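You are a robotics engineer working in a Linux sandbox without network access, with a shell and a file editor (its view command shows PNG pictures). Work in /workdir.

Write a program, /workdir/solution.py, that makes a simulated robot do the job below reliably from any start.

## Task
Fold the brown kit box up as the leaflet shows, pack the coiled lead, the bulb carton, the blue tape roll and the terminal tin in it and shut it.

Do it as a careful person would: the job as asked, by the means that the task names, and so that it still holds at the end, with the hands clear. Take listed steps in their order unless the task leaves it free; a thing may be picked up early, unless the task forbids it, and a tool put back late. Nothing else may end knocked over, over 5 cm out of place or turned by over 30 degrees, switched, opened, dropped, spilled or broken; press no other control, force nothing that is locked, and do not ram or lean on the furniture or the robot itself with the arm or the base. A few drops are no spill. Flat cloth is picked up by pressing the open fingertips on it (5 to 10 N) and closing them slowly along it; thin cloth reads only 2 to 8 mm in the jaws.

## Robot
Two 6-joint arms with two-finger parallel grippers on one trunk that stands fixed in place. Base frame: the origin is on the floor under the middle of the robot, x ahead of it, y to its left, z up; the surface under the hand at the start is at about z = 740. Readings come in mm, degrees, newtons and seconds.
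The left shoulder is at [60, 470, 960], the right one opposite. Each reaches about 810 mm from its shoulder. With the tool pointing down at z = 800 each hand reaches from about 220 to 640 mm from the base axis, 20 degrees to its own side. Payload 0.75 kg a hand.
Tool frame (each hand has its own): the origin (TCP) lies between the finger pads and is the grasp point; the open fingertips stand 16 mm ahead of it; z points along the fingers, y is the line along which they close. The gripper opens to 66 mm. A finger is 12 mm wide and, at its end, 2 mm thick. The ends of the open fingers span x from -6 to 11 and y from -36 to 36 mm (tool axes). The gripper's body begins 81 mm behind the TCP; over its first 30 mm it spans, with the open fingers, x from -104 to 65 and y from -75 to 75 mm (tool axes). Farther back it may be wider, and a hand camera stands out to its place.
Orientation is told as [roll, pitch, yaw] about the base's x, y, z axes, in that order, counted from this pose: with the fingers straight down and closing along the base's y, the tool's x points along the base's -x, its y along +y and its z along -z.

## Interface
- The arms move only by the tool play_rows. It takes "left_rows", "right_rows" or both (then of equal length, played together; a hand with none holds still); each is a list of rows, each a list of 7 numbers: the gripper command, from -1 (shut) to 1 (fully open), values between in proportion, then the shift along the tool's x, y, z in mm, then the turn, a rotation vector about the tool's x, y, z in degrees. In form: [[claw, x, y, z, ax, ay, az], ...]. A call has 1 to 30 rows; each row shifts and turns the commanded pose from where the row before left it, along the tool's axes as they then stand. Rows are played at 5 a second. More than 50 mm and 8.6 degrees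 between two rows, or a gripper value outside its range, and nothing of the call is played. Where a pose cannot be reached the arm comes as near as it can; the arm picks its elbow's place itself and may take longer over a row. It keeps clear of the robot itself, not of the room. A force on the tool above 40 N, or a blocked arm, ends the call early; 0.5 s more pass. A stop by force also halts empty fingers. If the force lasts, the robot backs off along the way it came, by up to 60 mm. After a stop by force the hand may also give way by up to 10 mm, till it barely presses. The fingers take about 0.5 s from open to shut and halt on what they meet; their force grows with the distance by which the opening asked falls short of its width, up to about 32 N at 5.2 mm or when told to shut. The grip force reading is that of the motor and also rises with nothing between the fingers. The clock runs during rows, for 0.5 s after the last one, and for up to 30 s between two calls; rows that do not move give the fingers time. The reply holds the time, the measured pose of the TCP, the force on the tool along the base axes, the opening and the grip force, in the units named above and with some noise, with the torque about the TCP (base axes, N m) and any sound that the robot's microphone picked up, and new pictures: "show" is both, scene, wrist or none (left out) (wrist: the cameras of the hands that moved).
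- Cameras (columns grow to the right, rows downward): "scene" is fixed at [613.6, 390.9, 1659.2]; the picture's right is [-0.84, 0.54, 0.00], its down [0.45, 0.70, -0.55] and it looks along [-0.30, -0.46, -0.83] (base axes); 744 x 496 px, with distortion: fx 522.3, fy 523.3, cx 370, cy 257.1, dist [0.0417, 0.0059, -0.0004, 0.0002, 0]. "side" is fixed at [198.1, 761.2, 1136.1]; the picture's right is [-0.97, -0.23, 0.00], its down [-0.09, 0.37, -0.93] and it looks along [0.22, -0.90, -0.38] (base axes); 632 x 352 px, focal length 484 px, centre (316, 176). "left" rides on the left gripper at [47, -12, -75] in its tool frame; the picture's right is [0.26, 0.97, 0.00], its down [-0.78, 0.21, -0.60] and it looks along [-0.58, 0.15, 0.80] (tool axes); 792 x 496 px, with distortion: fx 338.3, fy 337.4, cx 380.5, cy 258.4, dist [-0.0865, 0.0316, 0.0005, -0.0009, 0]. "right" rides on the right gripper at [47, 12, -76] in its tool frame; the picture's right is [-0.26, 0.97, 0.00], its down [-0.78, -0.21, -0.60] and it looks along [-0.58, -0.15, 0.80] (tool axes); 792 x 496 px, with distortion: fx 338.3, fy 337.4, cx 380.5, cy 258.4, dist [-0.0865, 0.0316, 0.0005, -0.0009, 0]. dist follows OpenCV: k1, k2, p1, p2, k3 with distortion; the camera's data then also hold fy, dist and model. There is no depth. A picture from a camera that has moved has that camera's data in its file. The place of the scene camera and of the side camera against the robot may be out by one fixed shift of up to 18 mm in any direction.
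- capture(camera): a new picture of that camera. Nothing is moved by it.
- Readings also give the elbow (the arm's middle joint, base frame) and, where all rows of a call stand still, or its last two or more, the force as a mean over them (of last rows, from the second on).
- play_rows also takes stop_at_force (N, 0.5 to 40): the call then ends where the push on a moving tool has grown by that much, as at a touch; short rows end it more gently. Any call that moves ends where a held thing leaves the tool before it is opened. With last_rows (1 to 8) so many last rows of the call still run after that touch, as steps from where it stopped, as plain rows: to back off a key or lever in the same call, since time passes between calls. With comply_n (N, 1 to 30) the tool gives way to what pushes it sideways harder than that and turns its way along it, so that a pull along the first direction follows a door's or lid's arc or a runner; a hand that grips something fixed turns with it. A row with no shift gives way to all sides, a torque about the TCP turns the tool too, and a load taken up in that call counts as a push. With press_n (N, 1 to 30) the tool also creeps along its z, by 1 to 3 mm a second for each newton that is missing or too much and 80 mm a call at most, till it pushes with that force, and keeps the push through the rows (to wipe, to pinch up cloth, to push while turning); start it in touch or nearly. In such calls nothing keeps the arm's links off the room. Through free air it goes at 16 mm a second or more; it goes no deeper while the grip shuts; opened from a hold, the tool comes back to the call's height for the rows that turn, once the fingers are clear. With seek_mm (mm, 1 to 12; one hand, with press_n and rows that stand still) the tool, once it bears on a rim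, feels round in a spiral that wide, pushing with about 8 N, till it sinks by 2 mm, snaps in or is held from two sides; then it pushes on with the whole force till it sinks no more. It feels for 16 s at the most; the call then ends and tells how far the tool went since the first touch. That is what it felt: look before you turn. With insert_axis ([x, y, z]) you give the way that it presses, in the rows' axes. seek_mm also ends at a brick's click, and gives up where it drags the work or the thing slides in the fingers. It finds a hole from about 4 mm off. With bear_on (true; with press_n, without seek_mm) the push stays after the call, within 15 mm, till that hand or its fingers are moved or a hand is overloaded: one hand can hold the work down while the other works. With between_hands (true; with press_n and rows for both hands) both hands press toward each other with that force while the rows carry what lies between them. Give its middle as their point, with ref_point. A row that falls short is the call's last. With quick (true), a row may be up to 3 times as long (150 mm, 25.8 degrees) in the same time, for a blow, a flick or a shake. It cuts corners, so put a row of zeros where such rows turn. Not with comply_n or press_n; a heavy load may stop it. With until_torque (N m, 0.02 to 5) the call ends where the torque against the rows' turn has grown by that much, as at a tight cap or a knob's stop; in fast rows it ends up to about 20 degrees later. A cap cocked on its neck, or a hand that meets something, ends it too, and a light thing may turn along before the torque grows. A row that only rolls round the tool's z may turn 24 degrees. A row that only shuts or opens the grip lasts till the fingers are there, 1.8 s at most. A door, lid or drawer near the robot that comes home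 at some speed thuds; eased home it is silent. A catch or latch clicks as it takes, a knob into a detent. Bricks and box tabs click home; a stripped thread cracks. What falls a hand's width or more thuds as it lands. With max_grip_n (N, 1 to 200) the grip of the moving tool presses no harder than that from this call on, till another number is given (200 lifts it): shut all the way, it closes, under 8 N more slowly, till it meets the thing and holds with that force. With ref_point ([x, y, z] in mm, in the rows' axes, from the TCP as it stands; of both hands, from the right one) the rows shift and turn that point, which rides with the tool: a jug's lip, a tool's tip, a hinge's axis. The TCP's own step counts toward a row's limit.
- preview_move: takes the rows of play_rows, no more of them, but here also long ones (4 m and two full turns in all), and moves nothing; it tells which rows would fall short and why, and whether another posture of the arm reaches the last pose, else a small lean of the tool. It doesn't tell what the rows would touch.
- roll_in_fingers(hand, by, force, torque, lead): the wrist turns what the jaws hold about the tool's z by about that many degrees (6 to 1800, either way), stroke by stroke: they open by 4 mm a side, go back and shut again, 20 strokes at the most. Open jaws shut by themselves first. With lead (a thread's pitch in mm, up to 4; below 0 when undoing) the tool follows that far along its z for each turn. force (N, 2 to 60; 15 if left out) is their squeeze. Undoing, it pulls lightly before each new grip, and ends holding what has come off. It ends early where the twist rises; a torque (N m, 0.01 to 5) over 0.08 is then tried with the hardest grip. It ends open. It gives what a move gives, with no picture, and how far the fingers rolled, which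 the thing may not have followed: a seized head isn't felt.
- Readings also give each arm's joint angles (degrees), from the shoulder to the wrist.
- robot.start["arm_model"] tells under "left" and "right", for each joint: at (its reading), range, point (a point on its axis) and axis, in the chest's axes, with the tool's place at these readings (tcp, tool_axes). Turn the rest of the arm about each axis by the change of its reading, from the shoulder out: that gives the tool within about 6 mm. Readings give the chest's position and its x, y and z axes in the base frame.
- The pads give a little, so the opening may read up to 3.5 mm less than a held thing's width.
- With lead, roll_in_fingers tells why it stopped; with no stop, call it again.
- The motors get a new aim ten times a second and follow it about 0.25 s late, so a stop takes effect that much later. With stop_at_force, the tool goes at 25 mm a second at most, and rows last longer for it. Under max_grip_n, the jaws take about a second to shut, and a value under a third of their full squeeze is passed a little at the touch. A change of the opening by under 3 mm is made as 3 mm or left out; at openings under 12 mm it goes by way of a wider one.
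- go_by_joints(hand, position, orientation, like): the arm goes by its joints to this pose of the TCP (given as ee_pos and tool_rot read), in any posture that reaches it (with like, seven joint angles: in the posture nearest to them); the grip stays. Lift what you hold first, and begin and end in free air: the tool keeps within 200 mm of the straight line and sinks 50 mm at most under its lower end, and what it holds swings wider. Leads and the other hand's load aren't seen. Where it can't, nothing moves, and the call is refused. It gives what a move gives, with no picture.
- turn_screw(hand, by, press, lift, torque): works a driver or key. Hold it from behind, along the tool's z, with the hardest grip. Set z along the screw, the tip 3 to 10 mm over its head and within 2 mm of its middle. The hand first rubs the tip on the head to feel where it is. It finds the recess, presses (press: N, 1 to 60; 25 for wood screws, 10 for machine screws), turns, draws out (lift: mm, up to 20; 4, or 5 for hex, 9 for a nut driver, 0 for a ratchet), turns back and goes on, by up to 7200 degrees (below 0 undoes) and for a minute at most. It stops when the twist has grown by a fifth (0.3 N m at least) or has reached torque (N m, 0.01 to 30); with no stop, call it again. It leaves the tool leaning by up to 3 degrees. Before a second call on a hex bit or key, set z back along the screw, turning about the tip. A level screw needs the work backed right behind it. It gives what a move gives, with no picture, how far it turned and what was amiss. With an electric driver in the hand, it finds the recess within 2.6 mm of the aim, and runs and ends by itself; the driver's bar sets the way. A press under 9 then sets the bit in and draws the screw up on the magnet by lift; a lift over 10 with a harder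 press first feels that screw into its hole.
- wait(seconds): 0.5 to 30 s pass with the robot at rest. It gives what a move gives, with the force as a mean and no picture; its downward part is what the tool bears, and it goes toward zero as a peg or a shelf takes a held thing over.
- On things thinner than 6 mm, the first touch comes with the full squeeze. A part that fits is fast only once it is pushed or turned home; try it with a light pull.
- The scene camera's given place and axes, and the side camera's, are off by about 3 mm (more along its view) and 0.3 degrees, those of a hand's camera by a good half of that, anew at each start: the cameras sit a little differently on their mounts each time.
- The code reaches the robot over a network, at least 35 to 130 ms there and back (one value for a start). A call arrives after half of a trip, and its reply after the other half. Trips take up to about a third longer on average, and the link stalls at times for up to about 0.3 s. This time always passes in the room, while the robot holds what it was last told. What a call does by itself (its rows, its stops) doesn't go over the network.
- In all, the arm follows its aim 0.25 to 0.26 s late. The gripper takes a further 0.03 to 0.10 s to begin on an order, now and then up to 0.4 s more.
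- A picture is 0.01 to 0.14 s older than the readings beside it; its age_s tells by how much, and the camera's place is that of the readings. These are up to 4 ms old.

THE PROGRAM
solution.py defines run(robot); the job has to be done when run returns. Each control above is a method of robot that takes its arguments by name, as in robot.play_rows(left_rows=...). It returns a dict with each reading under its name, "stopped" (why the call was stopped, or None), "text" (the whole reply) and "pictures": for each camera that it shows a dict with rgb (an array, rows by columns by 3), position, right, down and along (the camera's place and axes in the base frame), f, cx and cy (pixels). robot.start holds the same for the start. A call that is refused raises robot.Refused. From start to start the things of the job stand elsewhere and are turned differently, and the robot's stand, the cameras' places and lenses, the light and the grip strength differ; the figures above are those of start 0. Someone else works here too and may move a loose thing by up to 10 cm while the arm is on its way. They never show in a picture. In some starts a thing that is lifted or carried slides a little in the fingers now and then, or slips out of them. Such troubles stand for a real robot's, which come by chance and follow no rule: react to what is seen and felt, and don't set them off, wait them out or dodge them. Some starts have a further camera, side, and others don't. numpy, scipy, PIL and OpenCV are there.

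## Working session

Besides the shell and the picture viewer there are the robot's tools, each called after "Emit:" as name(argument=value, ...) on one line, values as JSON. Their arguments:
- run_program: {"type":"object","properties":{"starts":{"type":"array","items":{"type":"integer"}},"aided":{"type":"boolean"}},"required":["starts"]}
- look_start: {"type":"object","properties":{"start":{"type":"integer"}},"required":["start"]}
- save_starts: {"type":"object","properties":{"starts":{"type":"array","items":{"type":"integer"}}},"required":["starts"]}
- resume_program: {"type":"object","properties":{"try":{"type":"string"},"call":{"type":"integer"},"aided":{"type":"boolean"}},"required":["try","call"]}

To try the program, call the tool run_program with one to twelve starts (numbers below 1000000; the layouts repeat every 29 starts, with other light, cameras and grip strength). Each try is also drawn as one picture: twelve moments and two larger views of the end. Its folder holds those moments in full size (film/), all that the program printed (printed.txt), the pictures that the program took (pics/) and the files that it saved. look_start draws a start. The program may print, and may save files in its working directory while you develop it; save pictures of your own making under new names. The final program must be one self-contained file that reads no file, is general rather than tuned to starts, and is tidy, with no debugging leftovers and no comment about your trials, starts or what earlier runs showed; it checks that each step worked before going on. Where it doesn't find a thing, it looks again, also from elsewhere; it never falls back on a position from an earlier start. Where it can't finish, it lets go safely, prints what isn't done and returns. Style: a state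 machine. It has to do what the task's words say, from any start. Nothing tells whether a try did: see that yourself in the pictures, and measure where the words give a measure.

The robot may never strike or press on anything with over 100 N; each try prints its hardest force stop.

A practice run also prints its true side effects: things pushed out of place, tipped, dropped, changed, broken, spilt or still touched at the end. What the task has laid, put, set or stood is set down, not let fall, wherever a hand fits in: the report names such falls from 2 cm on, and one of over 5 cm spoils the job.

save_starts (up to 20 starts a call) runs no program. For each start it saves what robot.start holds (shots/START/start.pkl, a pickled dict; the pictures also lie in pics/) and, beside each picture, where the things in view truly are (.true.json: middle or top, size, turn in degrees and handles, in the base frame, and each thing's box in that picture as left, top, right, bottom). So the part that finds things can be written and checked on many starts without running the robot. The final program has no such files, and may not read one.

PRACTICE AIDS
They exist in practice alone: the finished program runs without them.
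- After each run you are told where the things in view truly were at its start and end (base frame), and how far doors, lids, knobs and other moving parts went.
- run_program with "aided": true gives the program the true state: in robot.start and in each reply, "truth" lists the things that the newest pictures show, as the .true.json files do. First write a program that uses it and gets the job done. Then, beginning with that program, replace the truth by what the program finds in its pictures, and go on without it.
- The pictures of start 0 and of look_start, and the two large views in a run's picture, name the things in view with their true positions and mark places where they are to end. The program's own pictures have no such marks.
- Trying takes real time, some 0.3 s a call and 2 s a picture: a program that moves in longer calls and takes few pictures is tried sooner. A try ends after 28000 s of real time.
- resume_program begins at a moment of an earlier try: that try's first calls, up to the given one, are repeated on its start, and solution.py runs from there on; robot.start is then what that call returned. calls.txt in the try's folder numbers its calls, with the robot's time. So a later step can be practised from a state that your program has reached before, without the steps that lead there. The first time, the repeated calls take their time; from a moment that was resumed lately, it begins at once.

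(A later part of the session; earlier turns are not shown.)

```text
truly, parts that move: brown kit box right back ear turns from 90 (shut) to 0 (open) degrees: 0 at the start, -28 to 144.7 on the way, 89.5 at the end; brown kit box right side turns from 90 (shut) to 0 (open) degrees: -0 at the start, -12.7 to 148.4 on the way, 89.1 at the end; brown kit box back wall turns from 90 (shut) to 0 (open) degrees: -0 at the start, -0.6 to 90.5 on the way, 87.7 at the end; brown kit box right lid wing turns from 90 (shut) to 0 (open) degrees: 0 at the start, 0 to 149.3 on the way, 88.6 at the end; brown kit box lid turns from 90 (shut) to 0 (open) degrees: 0 at the start, -0.4 to 90.9 on the way, 90.9 at the end; brown kit box right front ear turns from 90 (shut) to 0 (open) degrees: -0 at the start, -28.1 to 140.4 on the way, 89.6 at the end; brown kit box inner wall turns from 90 (shut) to 0 (open) degrees: -0 at the start, -3.7 to 108.4 on the way, 94.8 at the end; brown kit box wall top turns from 90 (shut) to 0 (open) degrees: -0 at the start, -0.6 to 99.7 on the way, 85.6 at the end

start 95: the program ran to its end; ended at 1240 s after 554 calls; force stops 0; side effects: none; picture: runs/064_start95/film.png
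truly, at the start (base frame, mm): brown kit box middle [402.0, -36.0, 741.0], turned 166.0 degrees; coiled lead middle [288.0, 217.0, 750.0], turned 61.0 degrees; brown kit box inside top [402.0, -37.0, 742.0], turned 166.0 degrees; bulb carton middle [420.0, 303.0, 754.0], turned 98.0 degrees; blue tape roll middle [636.0, 148.0, 749.0], turned 147.0 degrees; terminal tin middle [367.0, -503.0, 750.0], turned -155.0 degrees; brown kit box back wall middle [374.0, -144.0, 741.0], turned to -0.0 degrees (shut 90.0, open 0.0); brown kit box right back ear middle [266.0, -116.0, 741.0], turned to 0.0 degrees (shut 90.0, open 0.0); brown kit box right side middle [293.0, -8.0, 741.0], turned to 0.0 degrees (shut 90.0, open 0.0); brown kit box lid middle [348.0, -248.0, 741.0], turned to 0.0 degrees (shut 90.0, open 0.0); brown kit box right lid wing middle [247.0, -226.0, 741.0], turned to 0.0 degrees (shut 90.0, open 0.0); brown kit box left back ear middle [483.0, -172.0, 741.0], turned to 0.0 degrees (shut 90.0, open 0.0); brown kit box left side middle [512.0, -64.0, 741.0], turned to -0.0 degrees (shut 90.0, open 0.0); brown kit box right front ear middle [322.0, 101.0, 741.0], turned to -0.0 degrees (shut 90.0, open 0.0); brown kit box inner wall middle [445.0, 129.0, 741.0], turned to -0.0 degrees (shut 90.0, open 0.0); brown kit box left lid wing middle [446.0, -278.0, 741.0], turned to 0.0 degrees (shut 90.0, open 0.0)
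truly, at the end (base frame, mm): brown kit box middle [381.0, 11.0, 741.0], turned -178.0 degrees; coiled lead middle [412.0, 41.0, 753.0], turned 20.0 degrees; brown kit box inside top [381.0, 10.0, 742.0], turned -178.0 degrees; bulb carton middle [342.0, 40.0, 756.0], turned 93.0 degrees; blue tape roll middle [413.0, -17.0, 752.0], turned -88.0 degrees; terminal tin middle [352.0, -28.0, 753.0], turned 122.0 degrees; brown kit box wall top middle [379.0, 94.0, 794.0], turned to 90.5 degrees (shut 90.0, open 0.0); brown kit box lid flap middle [379.0, 87.0, 774.0], turned to 86.8 degrees (shut 90.0, open 0.0); brown kit box front wall middle [379.0, 97.0, 768.0], turned to 89.5 degrees (shut 90.0, open 0.0); brown kit box inner wall middle [379.0, 92.0, 768.0], turned to 89.9 degrees (shut 90.0, open 0.0); brown kit box right front ear middle [322.0, 92.0, 767.0], turned to 89.6 degrees (shut 90.0, open 0.0); brown kit box left front ear middle [435.0, 96.0, 767.0], turned to 89.6 degrees (shut 90.0, open 0.0); brown kit box lid middle [382.0, 5.0, 795.0], turned to 91.7 degrees (shut 90.0, open 0.0); brown kit box back wall middle [384.0, -75.0, 768.0], turned to 87.6 degrees (shut 90.0, open 0.0); brown kit box right back ear middle [327.0, -73.0, 767.0], turned to 89.5 degrees (shut 90.0, open 0.0); brown kit box right lid wing middle [300.0, 6.0, 774.0], turned to 91.8 degrees (shut 90.0, open 0.0)
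truly, parts that move: brown kit box back wall turns from 90 (shut) to 0 (open) degrees: -0 at the start, -0.9 to 89.2 on the way, 87.6 at the end; brown kit box right back ear turns from 90 (shut) to 0 (open) degrees: 0 at the start, -42.2 to 141.9 on the way, 89.5 at the end; brown kit box right side turns from 90 (shut) to 0 (open) degrees: 0 at the start, -12.4 to 151.5 on the way, 89.9 at the end; brown kit box lid turns from 90 (shut) to 0 (open) degrees: 0 at the start, -0.3 to 91.7 on the way, 91.7 at the end; brown kit box right lid wing turns from 90 (shut) to 0 (open) degrees: 0 at the start, 0 to 154.6 on the way, 91.8 at the end; brown kit box left back ear turns from 90 (shut) to 0 (open) degrees: 0 at the start, -67.8 to 148 on the way, 89.5 at the end; brown kit box left side turns from 90 (shut) to 0 (open) degrees: -0 at the start, -0 to 158.5 on the way, 90.6 at the end; brown kit box right front ear turns from 90 (shut) to 0 (open) degrees: -0 at the start, -42.3 to 139.2 on the way, 89.6 at the end
pack the blue tape roll: the blue tape roll has been moved

start 97: the program ran to its end; ended at 1283 s after 615 calls; force stops 0; side effects: none; picture: runs/064_start97/film.png
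truly, at the start (base frame, mm): brown kit box middle [428.0, -60.0, 741.0], turned 176.0 degrees; coiled lead middle [399.0, 213.0, 750.0], turned -58.0 degrees; brown kit box inside top [427.0, -62.0, 742.0], turned 176.0 degrees; bulb carton middle [580.0, 147.0, 754.0], turned -100.0 degrees; blue tape roll middle [526.0, 322.0, 749.0], turned -30.0 degrees; terminal tin middle [455.0, -482.0, 750.0], turned -160.0 degrees; brown kit box right front ear middle [324.0, 60.0, 741.0], turned to -0.0 degrees (shut 90.0, open 0.0); brown kit box right back ear middle [307.0, -163.0, 741.0], turned to 0.0 degrees (shut 90.0, open 0.0); brown kit box inner wall middle [441.0, 109.0, 741.0], turned to -0.0 degrees (shut 90.0, open 0.0); brown kit box wall top middle [438.0, 80.0, 741.0], turned to -0.0 degrees (shut 90.0, open 0.0); brown kit box back wall middle [419.0, -172.0, 741.0], turned to -0.0 degrees (shut 90.0, open 0.0); brown kit box front wall middle [436.0, 51.0, 741.0], turned to -0.0 degrees (shut 90.0, open 0.0); brown kit box right side middle [315.0, -52.0, 741.0], turned to -0.0 degrees (shut 90.0, open 0.0); brown kit box right lid wing middle [308.0, -275.0, 741.0], turned to 0.0 degrees (shut 90.0, open 0.0); brown kit box lid middle [411.0, -279.0, 741.0], turned to 0.0 degrees (shut 90.0, open 0.0); brown kit box left back ear middle [531.0, -180.0, 741.0], turned to 0.0 degrees (shut 90.0, open 0.0)
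truly, at the end (base frame, mm): brown kit box middle [387.0, 1.0, 741.0], turned -180.0 degrees; coiled lead middle [414.0, 33.0, 753.0], turned -110.0 degrees; brown kit box inside top [387.0, 0.0, 742.0], turned -180.0 degrees; bulb carton middle [347.0, 33.0, 756.0], turned -90.0 degrees; blue tape roll middle [417.0, -33.0, 752.0], turned 77.0 degrees; terminal tin middle [356.0, -39.0, 753.0], turned 112.0 degrees; brown kit box wall top middle [386.0, 84.0, 794.0], turned to 89.7 degrees (shut 90.0, open 0.0); brown kit box right front ear middle [329.0, 84.0, 768.0], turned to 89.6 degrees (shut 90.0, open 0.0); brown kit box front wall middle [386.0, 87.0, 768.0], turned to 89.5 degrees (shut 90.0, open 0.0); brown kit box lid flap middle [386.0, 78.0, 770.0], turned to 86.5 degrees (shut 90.0, open 0.0); brown kit box inner wall middle [386.0, 82.0, 768.0], turned to 90.8 degrees (shut 90.0, open 0.0); brown kit box left front ear middle [443.0, 85.0, 767.0], turned to 89.6 degrees (shut 90.0, open 0.0); brown kit box back wall middle [388.0, -85.0, 768.0], turned to 88.4 degrees (shut 90.0, open 0.0); brown kit box lid middle [387.0, -4.0, 793.0], turned to 92.1 degrees (shut 90.0, open 0.0); brown kit box right back ear middle [330.0, -82.0, 768.0], turned to 89.5 degrees (shut 90.0, open 0.0); brown kit box left back ear middle [445.0, -81.0, 767.0], turned to 89.5 degrees (shut 90.0, open 0.0)
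truly, parts that move: brown kit box right front ear turns from 90 (shut) to 0 (open) degrees: -0 at the start, -24.7 to 136.6 on the way, 89.6 at the end; brown kit box right back ear turns from 90 (shut) to 0 (open) degrees: 0 at the start, -25.2 to 142.9 on the way, 89.5 at the end; brown kit box inner wall turns from 90 (shut) to 0 (open) degrees: -0 at the start, -3.5 to 107.8 on the way, 90.8 at the end; brown kit box wall top turns from 90 (shut) to 0 (open) degrees: -0 at the start, -0.1 to 99.7 on the way, 89.7 at the end; brown kit box back wall turns from 90 (shut) to 0 (open) degrees: -0 at the start, -0.3 to 89.6 on the way, 88.4 at the end; brown kit box front wall turns from 90 (shut) to 0 (open) degrees: -0 at the start, -0.1 to 90.7 on the way, 89.5 at the end; brown kit box right side turns from 90 (shut) to 0 (open) degrees: -0 at the start, -9.3 to 140.2 on the way, 89.3 at the end; brown kit box right lid wing turns from 90 (shut) to 0 (open) degrees: 0 at the start, 0 to 153.4 on the way, 91.5 at the end

start 98: the program ran to its end; ended at 1241 s after 567 calls; force stops 0; side effects: none; picture: runs/064_start98/film.png
truly, at the start (base frame, mm): brown kit box middle [391.0, 40.0, 741.0], turned -174.0 degrees; coiled lead middle [418.0, 363.0, 750.0], turned -22.0 degrees; brown kit box inside top [391.0, 39.0, 742.0], turned -174.0 degrees; bulb carton middle [340.0, 286.0, 754.0], turned -111.0 degrees; blue tape roll middle [592.0, 235.0, 749.0], turned 169.0 degrees; terminal tin middle [502.0, -399.0, 750.0], turned -176.0 degrees; brown kit box right back ear middle [290.0, -82.0, 741.0], turned to 0.0 degrees (shut 90.0, open 0.0); brown kit box inner wall middle [373.0, 209.0, 741.0], turned to -0.0 degrees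 (shut 90.0, open 0.0); brown kit box wall top middle [376.0, 181.0, 741.0], turned to -0.0 degrees (shut 90.0, open 0.0); brown kit box back wall middle [402.0, -71.0, 741.0], turned to -0.0 degrees (shut 90.0, open 0.0); brown kit box front wall middle [379.0, 152.0, 741.0], turned to -0.0 degrees (shut 90.0, open 0.0); brown kit box right lid wing middle [311.0, -192.0, 741.0], turned to 0.0 degrees (shut 90.0, open 0.0); brown kit box right side middle [279.0, 29.0, 741.0], turned to -0.0 degrees (shut 90.0, open 0.0); brown kit box lid middle [413.0, -178.0, 741.0], turned to 0.0 degrees (shut 90.0, open 0.0); brown kit box right front ear middle [268.0, 140.0, 741.0], turned to -0.0 degrees (shut 90.0, open 0.0); brown kit box left front ear middle [491.0, 163.0, 741.0], turned to -0.0 degrees (shut 90.0, open 0.0)
truly, at the end (base frame, mm): brown kit box middle [379.0, 0.0, 741.0], turned -180.0 degrees; coiled lead middle [411.0, 29.0, 753.0], turned -92.0 degrees; brown kit box inside top [379.0, -2.0, 742.0], turned -180.0 degrees; bulb carton middle [341.0, 30.0, 756.0], turned -90.0 degrees; blue tape roll middle [410.0, -34.0, 752.0], turned 104.0 degrees; terminal tin middle [347.0, -36.0, 753.0], turned 83.0 degrees; brown kit box wall top middle [379.0, 83.0, 794.0], turned to 85.4 degrees (shut 90.0, open 0.0); brown kit box lid flap middle [379.0, 77.0, 772.0], turned to 87.7 degrees (shut 90.0, open 0.0); brown kit box front wall middle [379.0, 86.0, 768.0], turned to 89.5 degrees (shut 90.0, open 0.0); brown kit box right front ear middle [322.0, 83.0, 768.0], turned to 89.6 degrees (shut 90.0, open 0.0); brown kit box inner wall middle [379.0, 80.0, 768.0], turned to 95.1 degrees (shut 90.0, open 0.0); brown kit box left front ear middle [436.0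, 83.0, 767.0], turned to 89.6 degrees (shut 90.0, open 0.0); brown kit box lid middle [379.0, -5.0, 794.0], turned to 91.1 degrees (shut 90.0, open 0.0); brown kit box back wall middle [379.0, -86.0, 768.0], turned to 88.8 degrees (shut 90.0, open 0.0); brown kit box right back ear middle [321.0, -83.0, 768.0], turned to 89.5 degrees (shut 90.0, open 0.0); brown kit box right lid wing middle [297.0, -2.0, 773.0], turned to 91.5 degrees (shut 90.0, open 0.0)
truly, parts that move: brown kit box right back ear turns from 90 (shut) to 0 (open) degrees: 0 at the start, -26.4 to 140.3 on the way, 89.5 at the end; brown kit box inner wall turns from 90 (shut) to 0 (open) degrees: -0 at the start, -3.3 to 108 on the way, 95.1 at the end; brown kit box wall top turns from 90 (shut) to 0 (open) degrees: -0 at the start, -0.3 to 98.8 on the way, 85.4 at the end; brown kit box back wall turns from 90 (shut) to 0 (open) degrees: -0 at the start, -0.3 to 90.5 on the way, 88.8 at the end; brown kit box front wall turns from 90 (shut) to 0 (open) degrees: -0 at the start, -0.1 to 90.5 on the way, 89.5 at the end; brown kit box right lid wing turns from 90 (shut) to 0 (open) degrees: 0 at the start, 0 to 153.7 on the way, 91.5 at the end; brown kit box right side turns from 90 (shut) to 0 (open) degrees: -0 at the start, -13.8 to 147.1 on the way, 89.2 at the end; brown kit box lid turns from 90 (shut) to 0 (open) degrees: 0 at the start, -1 to 91.1 on the way, 91.1 at the end

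start 100: the program ran to its end; ended at 722 s after 350 calls; force stops 0; side effects: none; picture: runs/064_start100/film.png
truly, at the start (base frame, mm): brown kit box middle [369.0, -23.0, 741.0], turned 164.0 degrees; coiled lead middle [321.0, 221.0, 750.0], turned -133.0 degrees; brown kit box inside top [368.0, -24.0, 742.0], turned 164.0 degrees; bulb carton middle [486.0, 324.0, 754.0], turned -127.0 degrees; blue tape roll middle [628.0, 218.0, 749.0], turned 144.0 degrees; terminal tin middle [506.0, -420.0, 750.0], turned -24.0 degrees; brown kit box right back ear middle [230.0, -99.0, 741.0], turned to 0.0 degrees (shut 90.0, open 0.0); brown kit box back wall middle [338.0, -131.0, 741.0], turned to -0.0 degrees (shut 90.0, open 0.0); brown kit box right side middle [260.0, 8.0, 741.0], turned to -0.0 degrees (shut 90.0, open 0.0); brown kit box inner wall middle [415.0, 140.0, 741.0], turned to -0.0 degrees (shut 90.0, open 0.0); brown kit box wall top middle [408.0, 113.0, 741.0], turned to -0.0 degrees (shut 90.0, open 0.0); brown kit box right lid wing middle [208.0, -209.0, 741.0], turned to 0.0 degrees (shut 90.0, open 0.0); brown kit box front wall middle [400.0, 85.0, 741.0], turned to -0.0 degrees (shut 90.0, open 0.0); brown kit box right front ear middle [292.0, 116.0, 741.0], turned to -0.0 degrees (shut 90.0, open 0.0); brown kit box lid middle [308.0, -234.0, 741.0], turned to -0.0 degrees (shut 90.0, open 0.0); brown kit box left back ear middle [446.0, -161.0, 741.0], turned to 0.0 degrees (shut 90.0, open 0.0)
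truly, at the end (base frame, mm): brown kit box middle [402.0, 12.0, 741.0], turned -176.0 degrees; coiled lead middle [353.0, 410.0, 750.0], turned -100.0 degrees; brown kit box inside top [402.0, 11.0, 743.0], turned -176.0 degrees; bulb carton middle [442.0, 392.0, 754.0], turned -120.0 degrees; blue tape roll middle [628.0, 218.0, 749.0], turned 144.0 degrees; terminal tin middle [524.0, -418.0, 750.0], turned -24.0 degrees; brown kit box lid flap middle [426.0, -309.0, 741.0], turned to 0.0 degrees (shut 90.0, open 0.0); brown kit box right lid wing middle [316.0, -218.0, 741.0], turned to 0.1 degrees (shut 90.0, open 0.0); brown kit box lid middle [418.0, -207.0, 741.0], turned to 0.0 degrees (shut 90.0, open 0.0); brown kit box inner wall middle [390.0, 180.0, 755.0], turned to -1.1 degrees (shut 90.0, open 0.0); brown kit box wall top middle [392.0, 153.0, 746.0], turned to 15.2 degrees (shut 90.0, open 0.0); brown kit box right front ear middle [300.0, 116.0, 767.0], turned to -13.2 degrees (shut 90.0, open 0.0); brown kit box left lid wing middle [521.0, -203.0, 742.0], turned to 1.0 degrees (shut 90.0, open 0.0); brown kit box right back ear middle [316.0, -105.0, 767.0], turned to -13.3 degrees (shut 90.0, open 0.0); brown kit box front wall middle [394.0, 124.0, 743.0], turned to 4.2 degrees (shut 90.0, open 0.0); brown kit box left front ear middle [483.0, 130.0, 767.0], turned to -3.3 degrees (shut 90.0, open 0.0)
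truly, parts that move: brown kit box right back ear turns from 90 (shut) to 0 (open) degrees: 0 at the start, -28.6 to 0 on the way, -13.3 at the end; brown kit box back wall turns from 90 (shut) to 0 (open) degrees: -0 at the start, -0.4 to 4.8 on the way, -0 at the end; brown kit box right side turns from 90 (shut) to 0 (open) degrees: -0 at the start, -13.4 to 148.4 on the way, 87.5 at the end; brown kit box inner wall turns from 90 (shut) to 0 (open) degrees: -0 at the start, -3.7 to 4.1 on the way, -1.1 at the end; brown kit box wall top turns from 90 (shut) to 0 (open) degrees: -0 at the start, -0.1 to 52.4 on the way, 15.2 at the end; brown kit box right lid wing turns from 90 (shut) to 0 (open) degrees: 0 at the start, 0 to 0.1 on the way, 0.1 at the end; brown kit box front wall turns from 90 (shut) to 0 (open) degrees: -0 at the start, -0.1 to 8.9 on the way, 4.2 at the end; brown kit box right front ear turns from 90 (shut) to 0 (open) degrees: -0 at the start, -28.7 to 1.1 on the way, -13.2 at the end
fold the front ears in: an ear has caught on the flat wall
fold the front ears in: an ear has caught on the flat wall
fold the front ears in: an ear has caught on the flat wall
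fold the front ears in: an ear has caught on the flat wall
fold the front ears in: an ear has caught on the flat wall
Not done: fold the front ears in; fold the back ears in; roll the front wall in; raise the far wing; raise the near wing; raise the flap; stand the wings up; pack the coiled lead; pack the bulb carton; pack the blue tape roll; pack the terminal tin; lift the lid; shut the box

start 104: the program ran to its end; ended at 1291 s after 591 calls; force stops 0; side effects: none; picture: runs/064_start104/film.png
truly, at the start (base frame, mm): brown kit box middle [382.0, -99.0, 741.0], turned 146.0 degrees; coiled lead middle [309.0, 297.0, 750.0], turned 98.0 degrees; brown kit box inside top [382.0, -100.0, 742.0], turned 146.0 degrees; bulb carton middle [491.0, 178.0, 754.0], turned -74.0 degrees; blue tape roll middle [367.0, 155.0, 749.0], turned -64.0 degrees; terminal tin middle [400.0, -496.0, 750.0], turned 86.0 degrees; brown kit box back wall middle [320.0, -192.0, 741.0], turned to -0.0 degrees (shut 90.0, open 0.0); brown kit box right back ear middle [227.0, -128.0, 741.0], turned to 0.0 degrees (shut 90.0, open 0.0); brown kit box right side middle [289.0, -36.0, 741.0], turned to 0.0 degrees (shut 90.0, open 0.0); brown kit box left back ear middle [413.0, -254.0, 741.0], turned to 0.0 degrees (shut 90.0, open 0.0); brown kit box lid middle [260.0, -281.0, 741.0], turned to 0.0 degrees (shut 90.0, open 0.0); brown kit box left side middle [476.0, -162.0, 741.0], turned to -0.0 degrees (shut 90.0, open 0.0); brown kit box right lid wing middle [172.0, -226.0, 741.0], turned to 0.0 degrees (shut 90.0, open 0.0); brown kit box front wall middle [445.0, -6.0, 741.0], turned to -0.0 degrees (shut 90.0, open 0.0); brown kit box right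 front ear middle [352.0, 57.0, 741.0], turned to -0.0 degrees (shut 90.0, open 0.0); brown kit box left lid wing middle [343.0, -341.0, 741.0], turned to 0.0 degrees (shut 90.0, open 0.0)
truly, at the end (base frame, mm): brown kit box middle [384.0, 2.0, 741.0], turned 180.0 degrees; coiled lead middle [415.0, 35.0, 753.0], turned 45.0 degrees; bulb carton middle [345.0, 33.0, 756.0], turned -90.0 degrees; blue tape roll middle [414.0, -32.0, 752.0], turned 74.0 degrees; terminal tin middle [351.0, -38.0, 753.0], turned 0.0 degrees; brown kit box wall top middle [385.0, 85.0, 794.0], turned to 90.5 degrees (shut 90.0, open 0.0); brown kit box lid flap middle [385.0, 79.0, 772.0], turned to 86.1 degrees (shut 90.0, open 0.0); brown kit box front wall middle [385.0, 88.0, 768.0], turned to 89.5 degrees (shut 90.0, open 0.0); brown kit box inner wall middle [385.0, 83.0, 768.0], turned to 90.0 degrees (shut 90.0, open 0.0); brown kit box left front ear middle [442.0, 85.0, 767.0], turned to 89.6 degrees (shut 90.0, open 0.0); brown kit box lid middle [384.0, -4.0, 794.0], turned to 92.4 degrees (shut 90.0, open 0.0); brown kit box back wall middle [384.0, -84.0, 768.0], turned to 87.7 degrees (shut 90.0, open 0.0); brown kit box right lid wing middle [303.0, 0.0, 773.0], turned to 91.8 degrees (shut 90.0, open 0.0); brown kit box left back ear middle [441.0, -81.0, 767.0], turned to 89.5 degrees (shut 90.0, open 0.0); brown kit box right side middle [298.0, 3.0, 768.0], turned to 89.5 degrees (shut 90.0, open 0.0); brown kit box left lid wing middle [467.0, -1.0, 773.0], turned to 89.8 degrees (shut 90.0, open 0.0)
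truly, parts that move: brown kit box back wall turns from 90 (shut) to 0 (open) degrees: -0 at the start, -0.2 to 88.8 on the way, 87.7 at the end; brown kit box right back ear turns from 90 (shut) to 0 (open) degrees: 0 at the start, -35.7 to 140.9 on the way, 89.5 at the end; brown kit box right side turns from 90 (shut) to 0 (open) degrees: 0 at the start, -7.2 to 149.9 on the way, 89.5 at the end; brown kit box left back ear turns from 90 (shut) to 0 (open) degrees: 0 at the start, -54.2 to 147.3 on the way, 89.5 at the end; brown kit box lid turns from 90 (shut) to 0 (open) degrees: 0 at the start, -1 to 92.4 on the way, 92.4 at the end; brown kit box left side turns from 90 (shut) to 0 (open) degrees: -0 at the start, -0 to 154.8 on the way, 89.9 at the end; brown kit box right lid wing turns from 90 (shut) to 0 (open) degrees: 0 at the start, 0 to 154.2 on the way, 91.8 at the end; brown kit box front wall turns from 90 (shut) to 0 (open) degrees: -0 at the start, -0.1 to 90.6 on the way, 89.5 at the end

start 106: the program ran to its end; ended at 1317 s after 617 calls; force stops 0; side effects: none; picture: runs/064_start106/film.png
truly, at the start (base frame, mm): brown kit box middle [397.0, -224.0, 741.0], turned -20.0 degrees; coiled lead middle [504.0, 192.0, 750.0], turned -33.0 degrees; brown kit box inside top [398.0, -223.0, 742.0], turned -20.0 degrees; bulb carton middle [616.0, 38.0, 754.0], turned -150.0 degrees; blue tape roll middle [507.0, 365.0, 749.0], turned 113.0 degrees; terminal tin middle [316.0, -484.0, 750.0], turned 153.0 degrees; brown kit box left side middle [291.0, -186.0, 741.0], turned to -0.0 degrees (shut 90.0, open 0.0); brown kit box front wall middle [359.0, -329.0, 741.0], turned to -0.0 degrees (shut 90.0,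 open 0.0); brown kit box back wall middle [436.0, -119.0, 741.0], turned to -0.0 degrees (shut 90.0, open 0.0); brown kit box left front ear middle [253.0, -291.0, 741.0], turned to -0.0 degrees (shut 90.0, open 0.0); brown kit box left lid wing middle [377.0, 21.0, 741.0], turned to 0.0 degrees (shut 90.0, open 0.0); brown kit box left back ear middle [330.0, -81.0, 741.0], turned to 0.0 degrees (shut 90.0, open 0.0); brown kit box wall top middle [349.0, -357.0, 741.0], turned to -0.0 degrees (shut 90.0, open 0.0); brown kit box right side middle [503.0, -263.0, 741.0], turned to -0.0 degrees (shut 90.0, open 0.0); brown kit box inner wall middle [339.0, -384.0, 741.0], turned to -0.0 degrees (shut 90.0, open 0.0); brown kit box right front ear middle [465.0, -368.0, 741.0], turned to -0.0 degrees (shut 90.0, open 0.0)
truly, at the end (base frame, mm): brown kit box middle [381.0, 1.0, 741.0], turned -1.0 degrees; coiled lead middle [410.0, -32.0, 753.0], turned 89.0 degrees; brown kit box inside top [381.0, 3.0, 742.0], turned -1.0 degrees; bulb carton middle [343.0, -27.0, 756.0], turned -91.0 degrees; blue tape roll middle [413.0, 38.0, 752.0], turned -145.0 degrees; terminal tin middle [351.0, 38.0, 753.0], turned -114.0 degrees; brown kit box wall top middle [379.0, -82.0, 794.0], turned to 84.1 degrees (shut 90.0, open 0.0); brown kit box front wall middle [379.0, -84.0, 768.0], turned to 89.5 degrees (shut 90.0, open 0.0); brown kit box lid flap middle [380.0, -74.0, 771.0], turned to 87.1 degrees (shut 90.0, open 0.0); brown kit box inner wall middle [379.0, -78.0, 768.0], turned to 95.1 degrees (shut 90.0, open 0.0); brown kit box left front ear middle [323.0, -80.0, 767.0], turned to 89.6 degrees (shut 90.0, open 0.0); brown kit box right front ear middle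 [436.0, -83.0, 767.0], turned to 89.6 degrees (shut 90.0, open 0.0); brown kit box back wall middle [383.0, 88.0, 768.0], turned to 87.7 degrees (shut 90.0, open 0.0); brown kit box left back ear middle [325.0, 85.0, 767.0], turned to 89.5 degrees (shut 90.0, open 0.0); brown kit box lid middle [381.0, 8.0, 793.0], turned to 92.7 degrees (shut 90.0, open 0.0); brown kit box right back ear middle [440.0, 83.0, 767.0], turned to 89.5 degrees (shut 90.0, open 0.0)
truly, parts that move: brown kit box left side turns from 90 (shut) to 0 (open) degrees: -0 at the start, -9.8 to 147.6 on the way, 90.6 at the end; brown kit box front wall turns from 90 (shut) to 0 (open) degrees: -0 at the start, -0.1 to 90.5 on the way, 89.5 at the end; brown kit box back wall turns from 90 (shut) to 0 (open) degrees: -0 at the start, -0.4 to 90 on the way, 87.7 at the end; brown kit box left front ear turns from 90 (shut) to 0 (open) degrees: -0 at the start, -27.7 to 140.1 on the way, 89.6 at the end; brown kit box left lid wing turns from 90 (shut) to 0 (open) degrees: 0 at the start, 0 to 154.1 on the way, 91.3 at the end; brown kit box left back ear turns from 90 (shut) to 0 (open) degrees: 0 at the start, -27.7 to 142.3 on the way, 89.5 at the end; brown kit box wall top turns from 90 (shut) to 0 (open) degrees: -0 at the start, -0.5 to 99.3 on the way, 84.1 at the end; brown kit box right side turns from 90 (shut) to 0 (open) degrees: -0 at the start, -0 to 152.5 on the way, 90.9 at the end

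start 112: the program ran to its end; ended at 1327 s after 627 calls; force stops 0; side effects: none; picture: runs/064_start112/film.png
truly, at the start (base frame, mm): brown kit box middle [411.0, 12.0, 741.0], turned -163.0 degrees; coiled lead middle [420.0, 309.0, 750.0], turned -102.0 degrees; brown kit box inside top [411.0, 11.0, 742.0], turned -163.0 degrees; bulb carton middle [659.0, 187.0, 754.0], turned -6.0 degrees; blue tape roll middle [519.0, 298.0, 749.0], turned 34.0 degrees; terminal tin middle [347.0, -386.0, 750.0], turned 18.0 degrees; brown kit box right back ear middle [336.0, -127.0, 741.0], turned to 0.0 degrees (shut 90.0, open 0.0); brown kit box right side middle [303.0, -21.0, 741.0], turned to -0.0 degrees (shut 90.0, open 0.0); brown kit box back wall middle [444.0, -95.0, 741.0], turned to -0.0 degrees (shut 90.0, open 0.0); brown kit box right lid wing middle [378.0, -231.0, 741.0], turned to 0.0 degrees (shut 90.0, open 0.0); brown kit box inner wall middle [360.0, 174.0, 741.0], turned to -0.0 degrees (shut 90.0, open 0.0); brown kit box wall top middle [369.0, 147.0, 741.0], turned to -0.0 degrees (shut 90.0, open 0.0); brown kit box right front ear middle [270.0, 86.0, 741.0], turned to -0.0 degrees (shut 90.0, open 0.0); brown kit box front wall middle [377.0, 119.0, 741.0], turned to -0.0 degrees (shut 90.0, open 0.0); brown kit box lid middle [476.0, -197.0, 741.0], turned to 0.0 degrees (shut 90.0, open 0.0); brown kit box left front ear middle [485.0, 153.0, 741.0], turned to -0.0 degrees (shut 90.0, open 0.0)
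truly, at the end (base frame, mm): brown kit box middle [376.0, 3.0, 741.0], turned -179.0 degrees; coiled lead middle [407.0, 29.0, 753.0], turned -165.0 degrees; brown kit box inside top [376.0, 2.0, 742.0], turned -179.0 degrees; bulb carton middle [338.0, 30.0, 756.0], turned -89.0 degrees; blue tape roll middle [406.0, -32.0, 752.0], turned 145.0 degrees; terminal tin middle [342.0, -37.0, 753.0], turned -70.0 degrees; brown kit box wall top middle [375.0, 86.0, 794.0], turned to 85.2 degrees (shut 90.0, open 0.0); brown kit box lid flap middle [375.0, 79.0, 776.0], turned to 87.4 degrees (shut 90.0, open 0.0); brown kit box front wall middle [375.0, 89.0, 768.0], turned to 89.5 degrees (shut 90.0, open 0.0); brown kit box right front ear middle [317.0, 85.0, 768.0], turned to 89.6 degrees (shut 90.0, open 0.0); brown kit box inner wall middle [375.0, 84.0, 768.0], turned to 95.2 degrees (shut 90.0, open 0.0); brown kit box left front ear middle [431.0, 87.0, 767.0], turned to 89.6 degrees (shut 90.0, open 0.0); brown kit box lid middle [376.0, -3.0, 796.0], turned to 91.1 degrees (shut 90.0, open 0.0); brown kit box back wall middle [377.0, -83.0, 768.0], turned to 87.6 degrees (shut 90.0, open 0.0); brown kit box right back ear middle [319.0, -80.0, 768.0], turned to 89.5 degrees (shut 90.0, open 0.0); brown kit box right lid wing middle [294.0, 0.0, 775.0], turned to 90.3 degrees (shut 90.0, open 0.0)
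truly, parts that move: brown kit box right back ear turns from 90 (shut) to 0 (open) degrees: 0 at the start, -28.4 to 142.5 on the way, 89.5 at the end; brown kit box right side turns from 90 (shut) to 0 (open) degrees: -0 at the start, -12 to 148.3 on the way, 89.4 at the end; brown kit box back wall turns from 90 (shut) to 0 (open) degrees: -0 at the start, -0.5 to 90.3 on the way, 87.6 at the end; brown kit box right lid wing turns from 90 (shut) to 0 (open) degrees: 0 at the start, 0 to 151.9 on the way, 90.3 at the end; brown kit box inner wall turns from 90 (shut) to 0 (open) degrees: -0 at the start, -3.8 to 106.7 on the way, 95.2 at the end; brown kit box wall top turns from 90 (shut) to 0 (open) degrees: -0 at the start, -0.3 to 99.7 on the way, 85.2 at the end; brown kit box right front ear turns from 90 (shut) to 0 (open) degrees: -0 at the start, -28.5 to 139.9 on the way, 89.6 at the end; brown kit box front wall turns from 90 (shut) to 0 (open) degrees: -0 at the start, -0.1 to 90.6 on the way, 89.5 at the end

start 114: the program ran to its end; ended at 716 s after 359 calls; force stops 0; side effects: none; picture: runs/064_start114/film.png
truly, at the start (base frame, mm): brown kit box middle [384.0, -104.0, 741.0], turned 8.0 degrees; coiled lead middle [469.0, 347.0, 750.0], turned -74.0 degrees; brown kit box inside top [383.0, -103.0, 742.0], turned 8.0 degrees; bulb carton middle [470.0, 258.0, 754.0], turned 1.0 degrees; blue tape roll middle [638.0, 272.0, 749.0], turned -9.0 degrees; terminal tin middle [344.0, -518.0, 750.0], turned -129.0 degrees; brown kit box lid middle [354.0, 114.0, 741.0], turned to 0.0 degrees (shut 90.0, open 0.0); brown kit box right lid wing middle [456.0, 131.0, 741.0], turned to 0.0 degrees (shut 90.0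, open 0.0); brown kit box lid flap middle [340.0, 216.0, 741.0], turned to 0.0 degrees (shut 90.0, open 0.0); brown kit box left side middle [272.0, -119.0, 741.0], turned to -0.0 degrees (shut 90.0, open 0.0); brown kit box left lid wing middle [252.0, 103.0, 741.0], turned to 0.0 degrees (shut 90.0, open 0.0); brown kit box back wall middle [369.0, 7.0, 741.0], turned to -0.0 degrees (shut 90.0, open 0.0); brown kit box front wall middle [399.0, -215.0, 741.0], turned to -0.0 degrees (shut 90.0, open 0.0); brown kit box left back ear middle [257.0, -9.0, 741.0], turned to 0.0 degrees (shut 90.0, open 0.0); brown kit box left front ear middle [287.0, -230.0, 741.0], turned to -0.0 degrees (shut 90.0, open 0.0); brown kit box right back ear middle [480.0, 21.0, 741.0], turned to 0.0 degrees (shut 90.0, open 0.0)
truly, at the end (base frame, mm): brown kit box middle [383.0, -6.0, 741.0], turned -5.0 degrees; coiled lead middle [525.0, 395.0, 750.0], turned -67.0 degrees; brown kit box inside top [383.0, -4.0, 743.0], turned -5.0 degrees; bulb carton middle [469.0, 476.0, 754.0], turned 30.0 degrees; blue tape roll middle [595.0, 447.0, 749.0], turned 8.0 degrees; terminal tin middle [344.0, -518.0, 750.0], turned -129.0 degrees; brown kit box lid flap middle [410.0, 316.0, 741.0], turned to 0.1 degrees (shut 90.0, open 0.0); brown kit box left lid wing middle [299.0, 225.0, 741.0], turned to 0.2 degrees (shut 90.0, open 0.0); brown kit box lid middle [401.0, 213.0, 741.0], turned to 0.1 degrees (shut 90.0, open 0.0); brown kit box inner wall middle [368.0, -174.0, 752.0], turned to -0.7 degrees (shut 90.0, open 0.0); brown kit box right lid wing middle [504.0, 208.0, 742.0], turned to 1.0 degrees (shut 90.0, open 0.0); brown kit box wall top middle [371.0, -146.0, 744.0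], turned to 15.1 degrees (shut 90.0, open 0.0); brown kit box left back ear middle [298.0, 112.0, 767.0], turned to -13.0 degrees (shut 90.0, open 0.0); brown kit box left front ear middle [280.0, -109.0, 767.0], turned to -13.1 degrees (shut 90.0, open 0.0); brown kit box front wall middle [373.0, -117.0, 742.0], turned to 2.0 degrees (shut 90.0, open 0.0); brown kit box right front ear middle [466.0, -125.0, 767.0], turned to -10.7 degrees (shut 90.0, open 0.0)
truly, parts that move: brown kit box lid turns from 90 (shut) to 0 (open) degrees: 0 at the start, -0.2 to 1.5 on the way, 0.1 at the end; brown kit box right lid wing turns from 90 (shut) to 0 (open) degrees: 0 at the start, 0 to 1.3 on the way, 1 at the end; brown kit box lid flap turns from 90 (shut) to 0 (open) degrees: 0 at the start, 0 to 0.2 on the way, 0.1 at the end; brown kit box left side turns from 90 (shut) to 0 (open) degrees: -0 at the start, -12 to 148.5 on the way, 87.9 at the end; brown kit box left lid wing turns from 90 (shut) to 0 (open) degrees: 0 at the start, 0 to 0.2 on the way, 0.2 at the end; brown kit box back wall turns from 90 (shut) to 0 (open) degrees: -0 at the start, -0.3 to 4.6 on the way, -0.1 at the end; brown kit box front wall turns from 90 (shut) to 0 (open) degrees: -0 at the start, -0.1 to 7.4 on the way, 2 at the end; brown kit box left back ear turns from 90 (shut) to 0 (open) degrees: 0 at the start, -28.7 to 0.3 on the way, -13 at the end
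fold the front ears in: an ear has caught on the flat wall
fold the front ears in: an ear has caught on the flat wall
fold the front ears in: an ear has caught on the flat wall
fold the front ears in: an ear has caught on the flat wall
fold the front ears in: an ear has caught on the flat wall
Not done: fold the front ears in; fold the back ears in; roll the front wall in; raise the far wing; raise the near wing; raise the flap; stand the wings up; pack the coiled lead; pack the bulb carton; pack the blue tape roll; pack the terminal tin; lift the lid; shut the box

start 115: the program ran to its end; ended at 1266 s after 606 calls; force stops 0; side effects: none; picture: runs/064_start115/film.png
truly, at the start (base frame, mm): brown kit box middle [476.0, -33.0, 741.0], turned 178.0 degrees; coiled lead middle [407.0, 233.0, 750.0], turned 59.0 degrees; brown kit box inside top [476.0, -35.0, 742.0], turned 178.0 degrees; bulb carton middle [517.0, 368.0, 754.0], turned -83.0 degrees; blue tape roll middle [528.0, 222.0, 749.0], turned -41.0 degrees; terminal tin middle [602.0, -460.0, 750.0], turned -84.0 degrees; brown kit box right back ear middle [359.0, -140.0, 741.0], turned to 0.0 degrees (shut 90.0, open 0.0); brown kit box right front ear middle [368.0, 83.0, 741.0], turned to -0.0 degrees (shut 90.0, open 0.0); brown kit box right side middle [363.0, -29.0, 741.0], turned to -0.0 degrees (shut 90.0, open 0.0); brown kit box right lid wing middle [364.0, -252.0, 741.0], turned to 0.0 degrees (shut 90.0, open 0.0); brown kit box back wall middle [471.0, -145.0, 741.0], turned to -0.0 degrees (shut 90.0, open 0.0); brown kit box inner wall middle [482.0, 137.0, 741.0], turned to -0.0 degrees (shut 90.0, open 0.0); brown kit box wall top middle [481.0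, 108.0, 741.0], turned to -0.0 degrees (shut 90.0, open 0.0); brown kit box front wall middle [480.0, 79.0, 741.0], turned to -0.0 degrees (shut 90.0, open 0.0); brown kit box lid middle [467.0, -252.0, 741.0], turned to 0.0 degrees (shut 90.0, open 0.0); brown kit box left back ear middle [584.0, -149.0, 741.0], turned to 0.0 degrees (shut 90.0, open 0.0)
truly, at the end (base frame, mm): brown kit box middle [409.0, 8.0, 741.0], turned -178.0 degrees; coiled lead middle [440.0, 37.0, 753.0], turned 2.0 degrees; brown kit box inside top [409.0, 7.0, 742.0], turned -178.0 degrees; bulb carton middle [368.0, 38.0, 756.0], turned -88.0 degrees; blue tape roll middle [441.0, -23.0, 752.0], turned -102.0 degrees; terminal tin middle [380.0, -33.0, 753.0], turned -175.0 degrees; brown kit box wall top middle [407.0, 91.0, 794.0], turned to 86.7 degrees (shut 90.0, open 0.0); brown kit box lid flap middle [407.0, 85.0, 772.0], turned to 86.3 degrees (shut 90.0, open 0.0); brown kit box front wall middle [407.0, 94.0, 768.0], turned to 89.5 degrees (shut 90.0, open 0.0); brown kit box inner wall middle [407.0, 89.0, 768.0], turned to 93.7 degrees (shut 90.0, open 0.0); brown kit box right front ear middle [350.0, 90.0, 767.0], turned to 89.6 degrees (shut 90.0, open 0.0); brown kit box left front ear middle [464.0, 93.0, 767.0], turned to 89.6 degrees (shut 90.0, open 0.0); brown kit box lid middle [409.0, 2.0, 794.0], turned to 92.2 degrees (shut 90.0, open 0.0); brown kit box back wall middle [412.0, -78.0, 768.0], turned to 87.7 degrees (shut 90.0, open 0.0); brown kit box right back ear middle [354.0, -76.0, 767.0], turned to 89.5 degrees (shut 90.0, open 0.0); brown kit box right lid wing middle [328.0, 3.0, 773.0], turned to 92.1 degrees (shut 90.0, open 0.0)
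truly, parts that move: brown kit box right back ear turns from 90 (shut) to 0 (open) degrees: 0 at the start, -23.6 to 142.9 on the way, 89.5 at the end; brown kit box right front ear turns from 90 (shut) to 0 (open) degrees: -0 at the start, -23.5 to 135.4 on the way, 89.6 at the end; brown kit box right side turns from 90 (shut) to 0 (open) degrees: -0 at the start, -9.5 to 145.7 on the way, 90.1 at the end; brown kit box right lid wing turns from 90 (shut) to 0 (open) degrees: 0 at the start, 0 to 154.5 on the way, 92.1 at the end; brown kit box back wall turns from 90 (shut) to 0 (open) degrees: -0 at the start, -0.4 to 88.6 on the way, 87.7 at the end; brown kit box inner wall turns from 90 (shut) to 0 (open) degrees: -0 at the start, -3.9 to 107.8 on the way, 93.7 at the end; brown kit box wall top turns from 90 (shut) to 0 (open) degrees: -0 at the start, -0.1 to 100.1 on the way, 86.7 at the end; brown kit box front wall turns from 90 (shut) to 0 (open) degrees: -0 at the start, -0.1 to 90.6 on the way, 89.5 at the end
```

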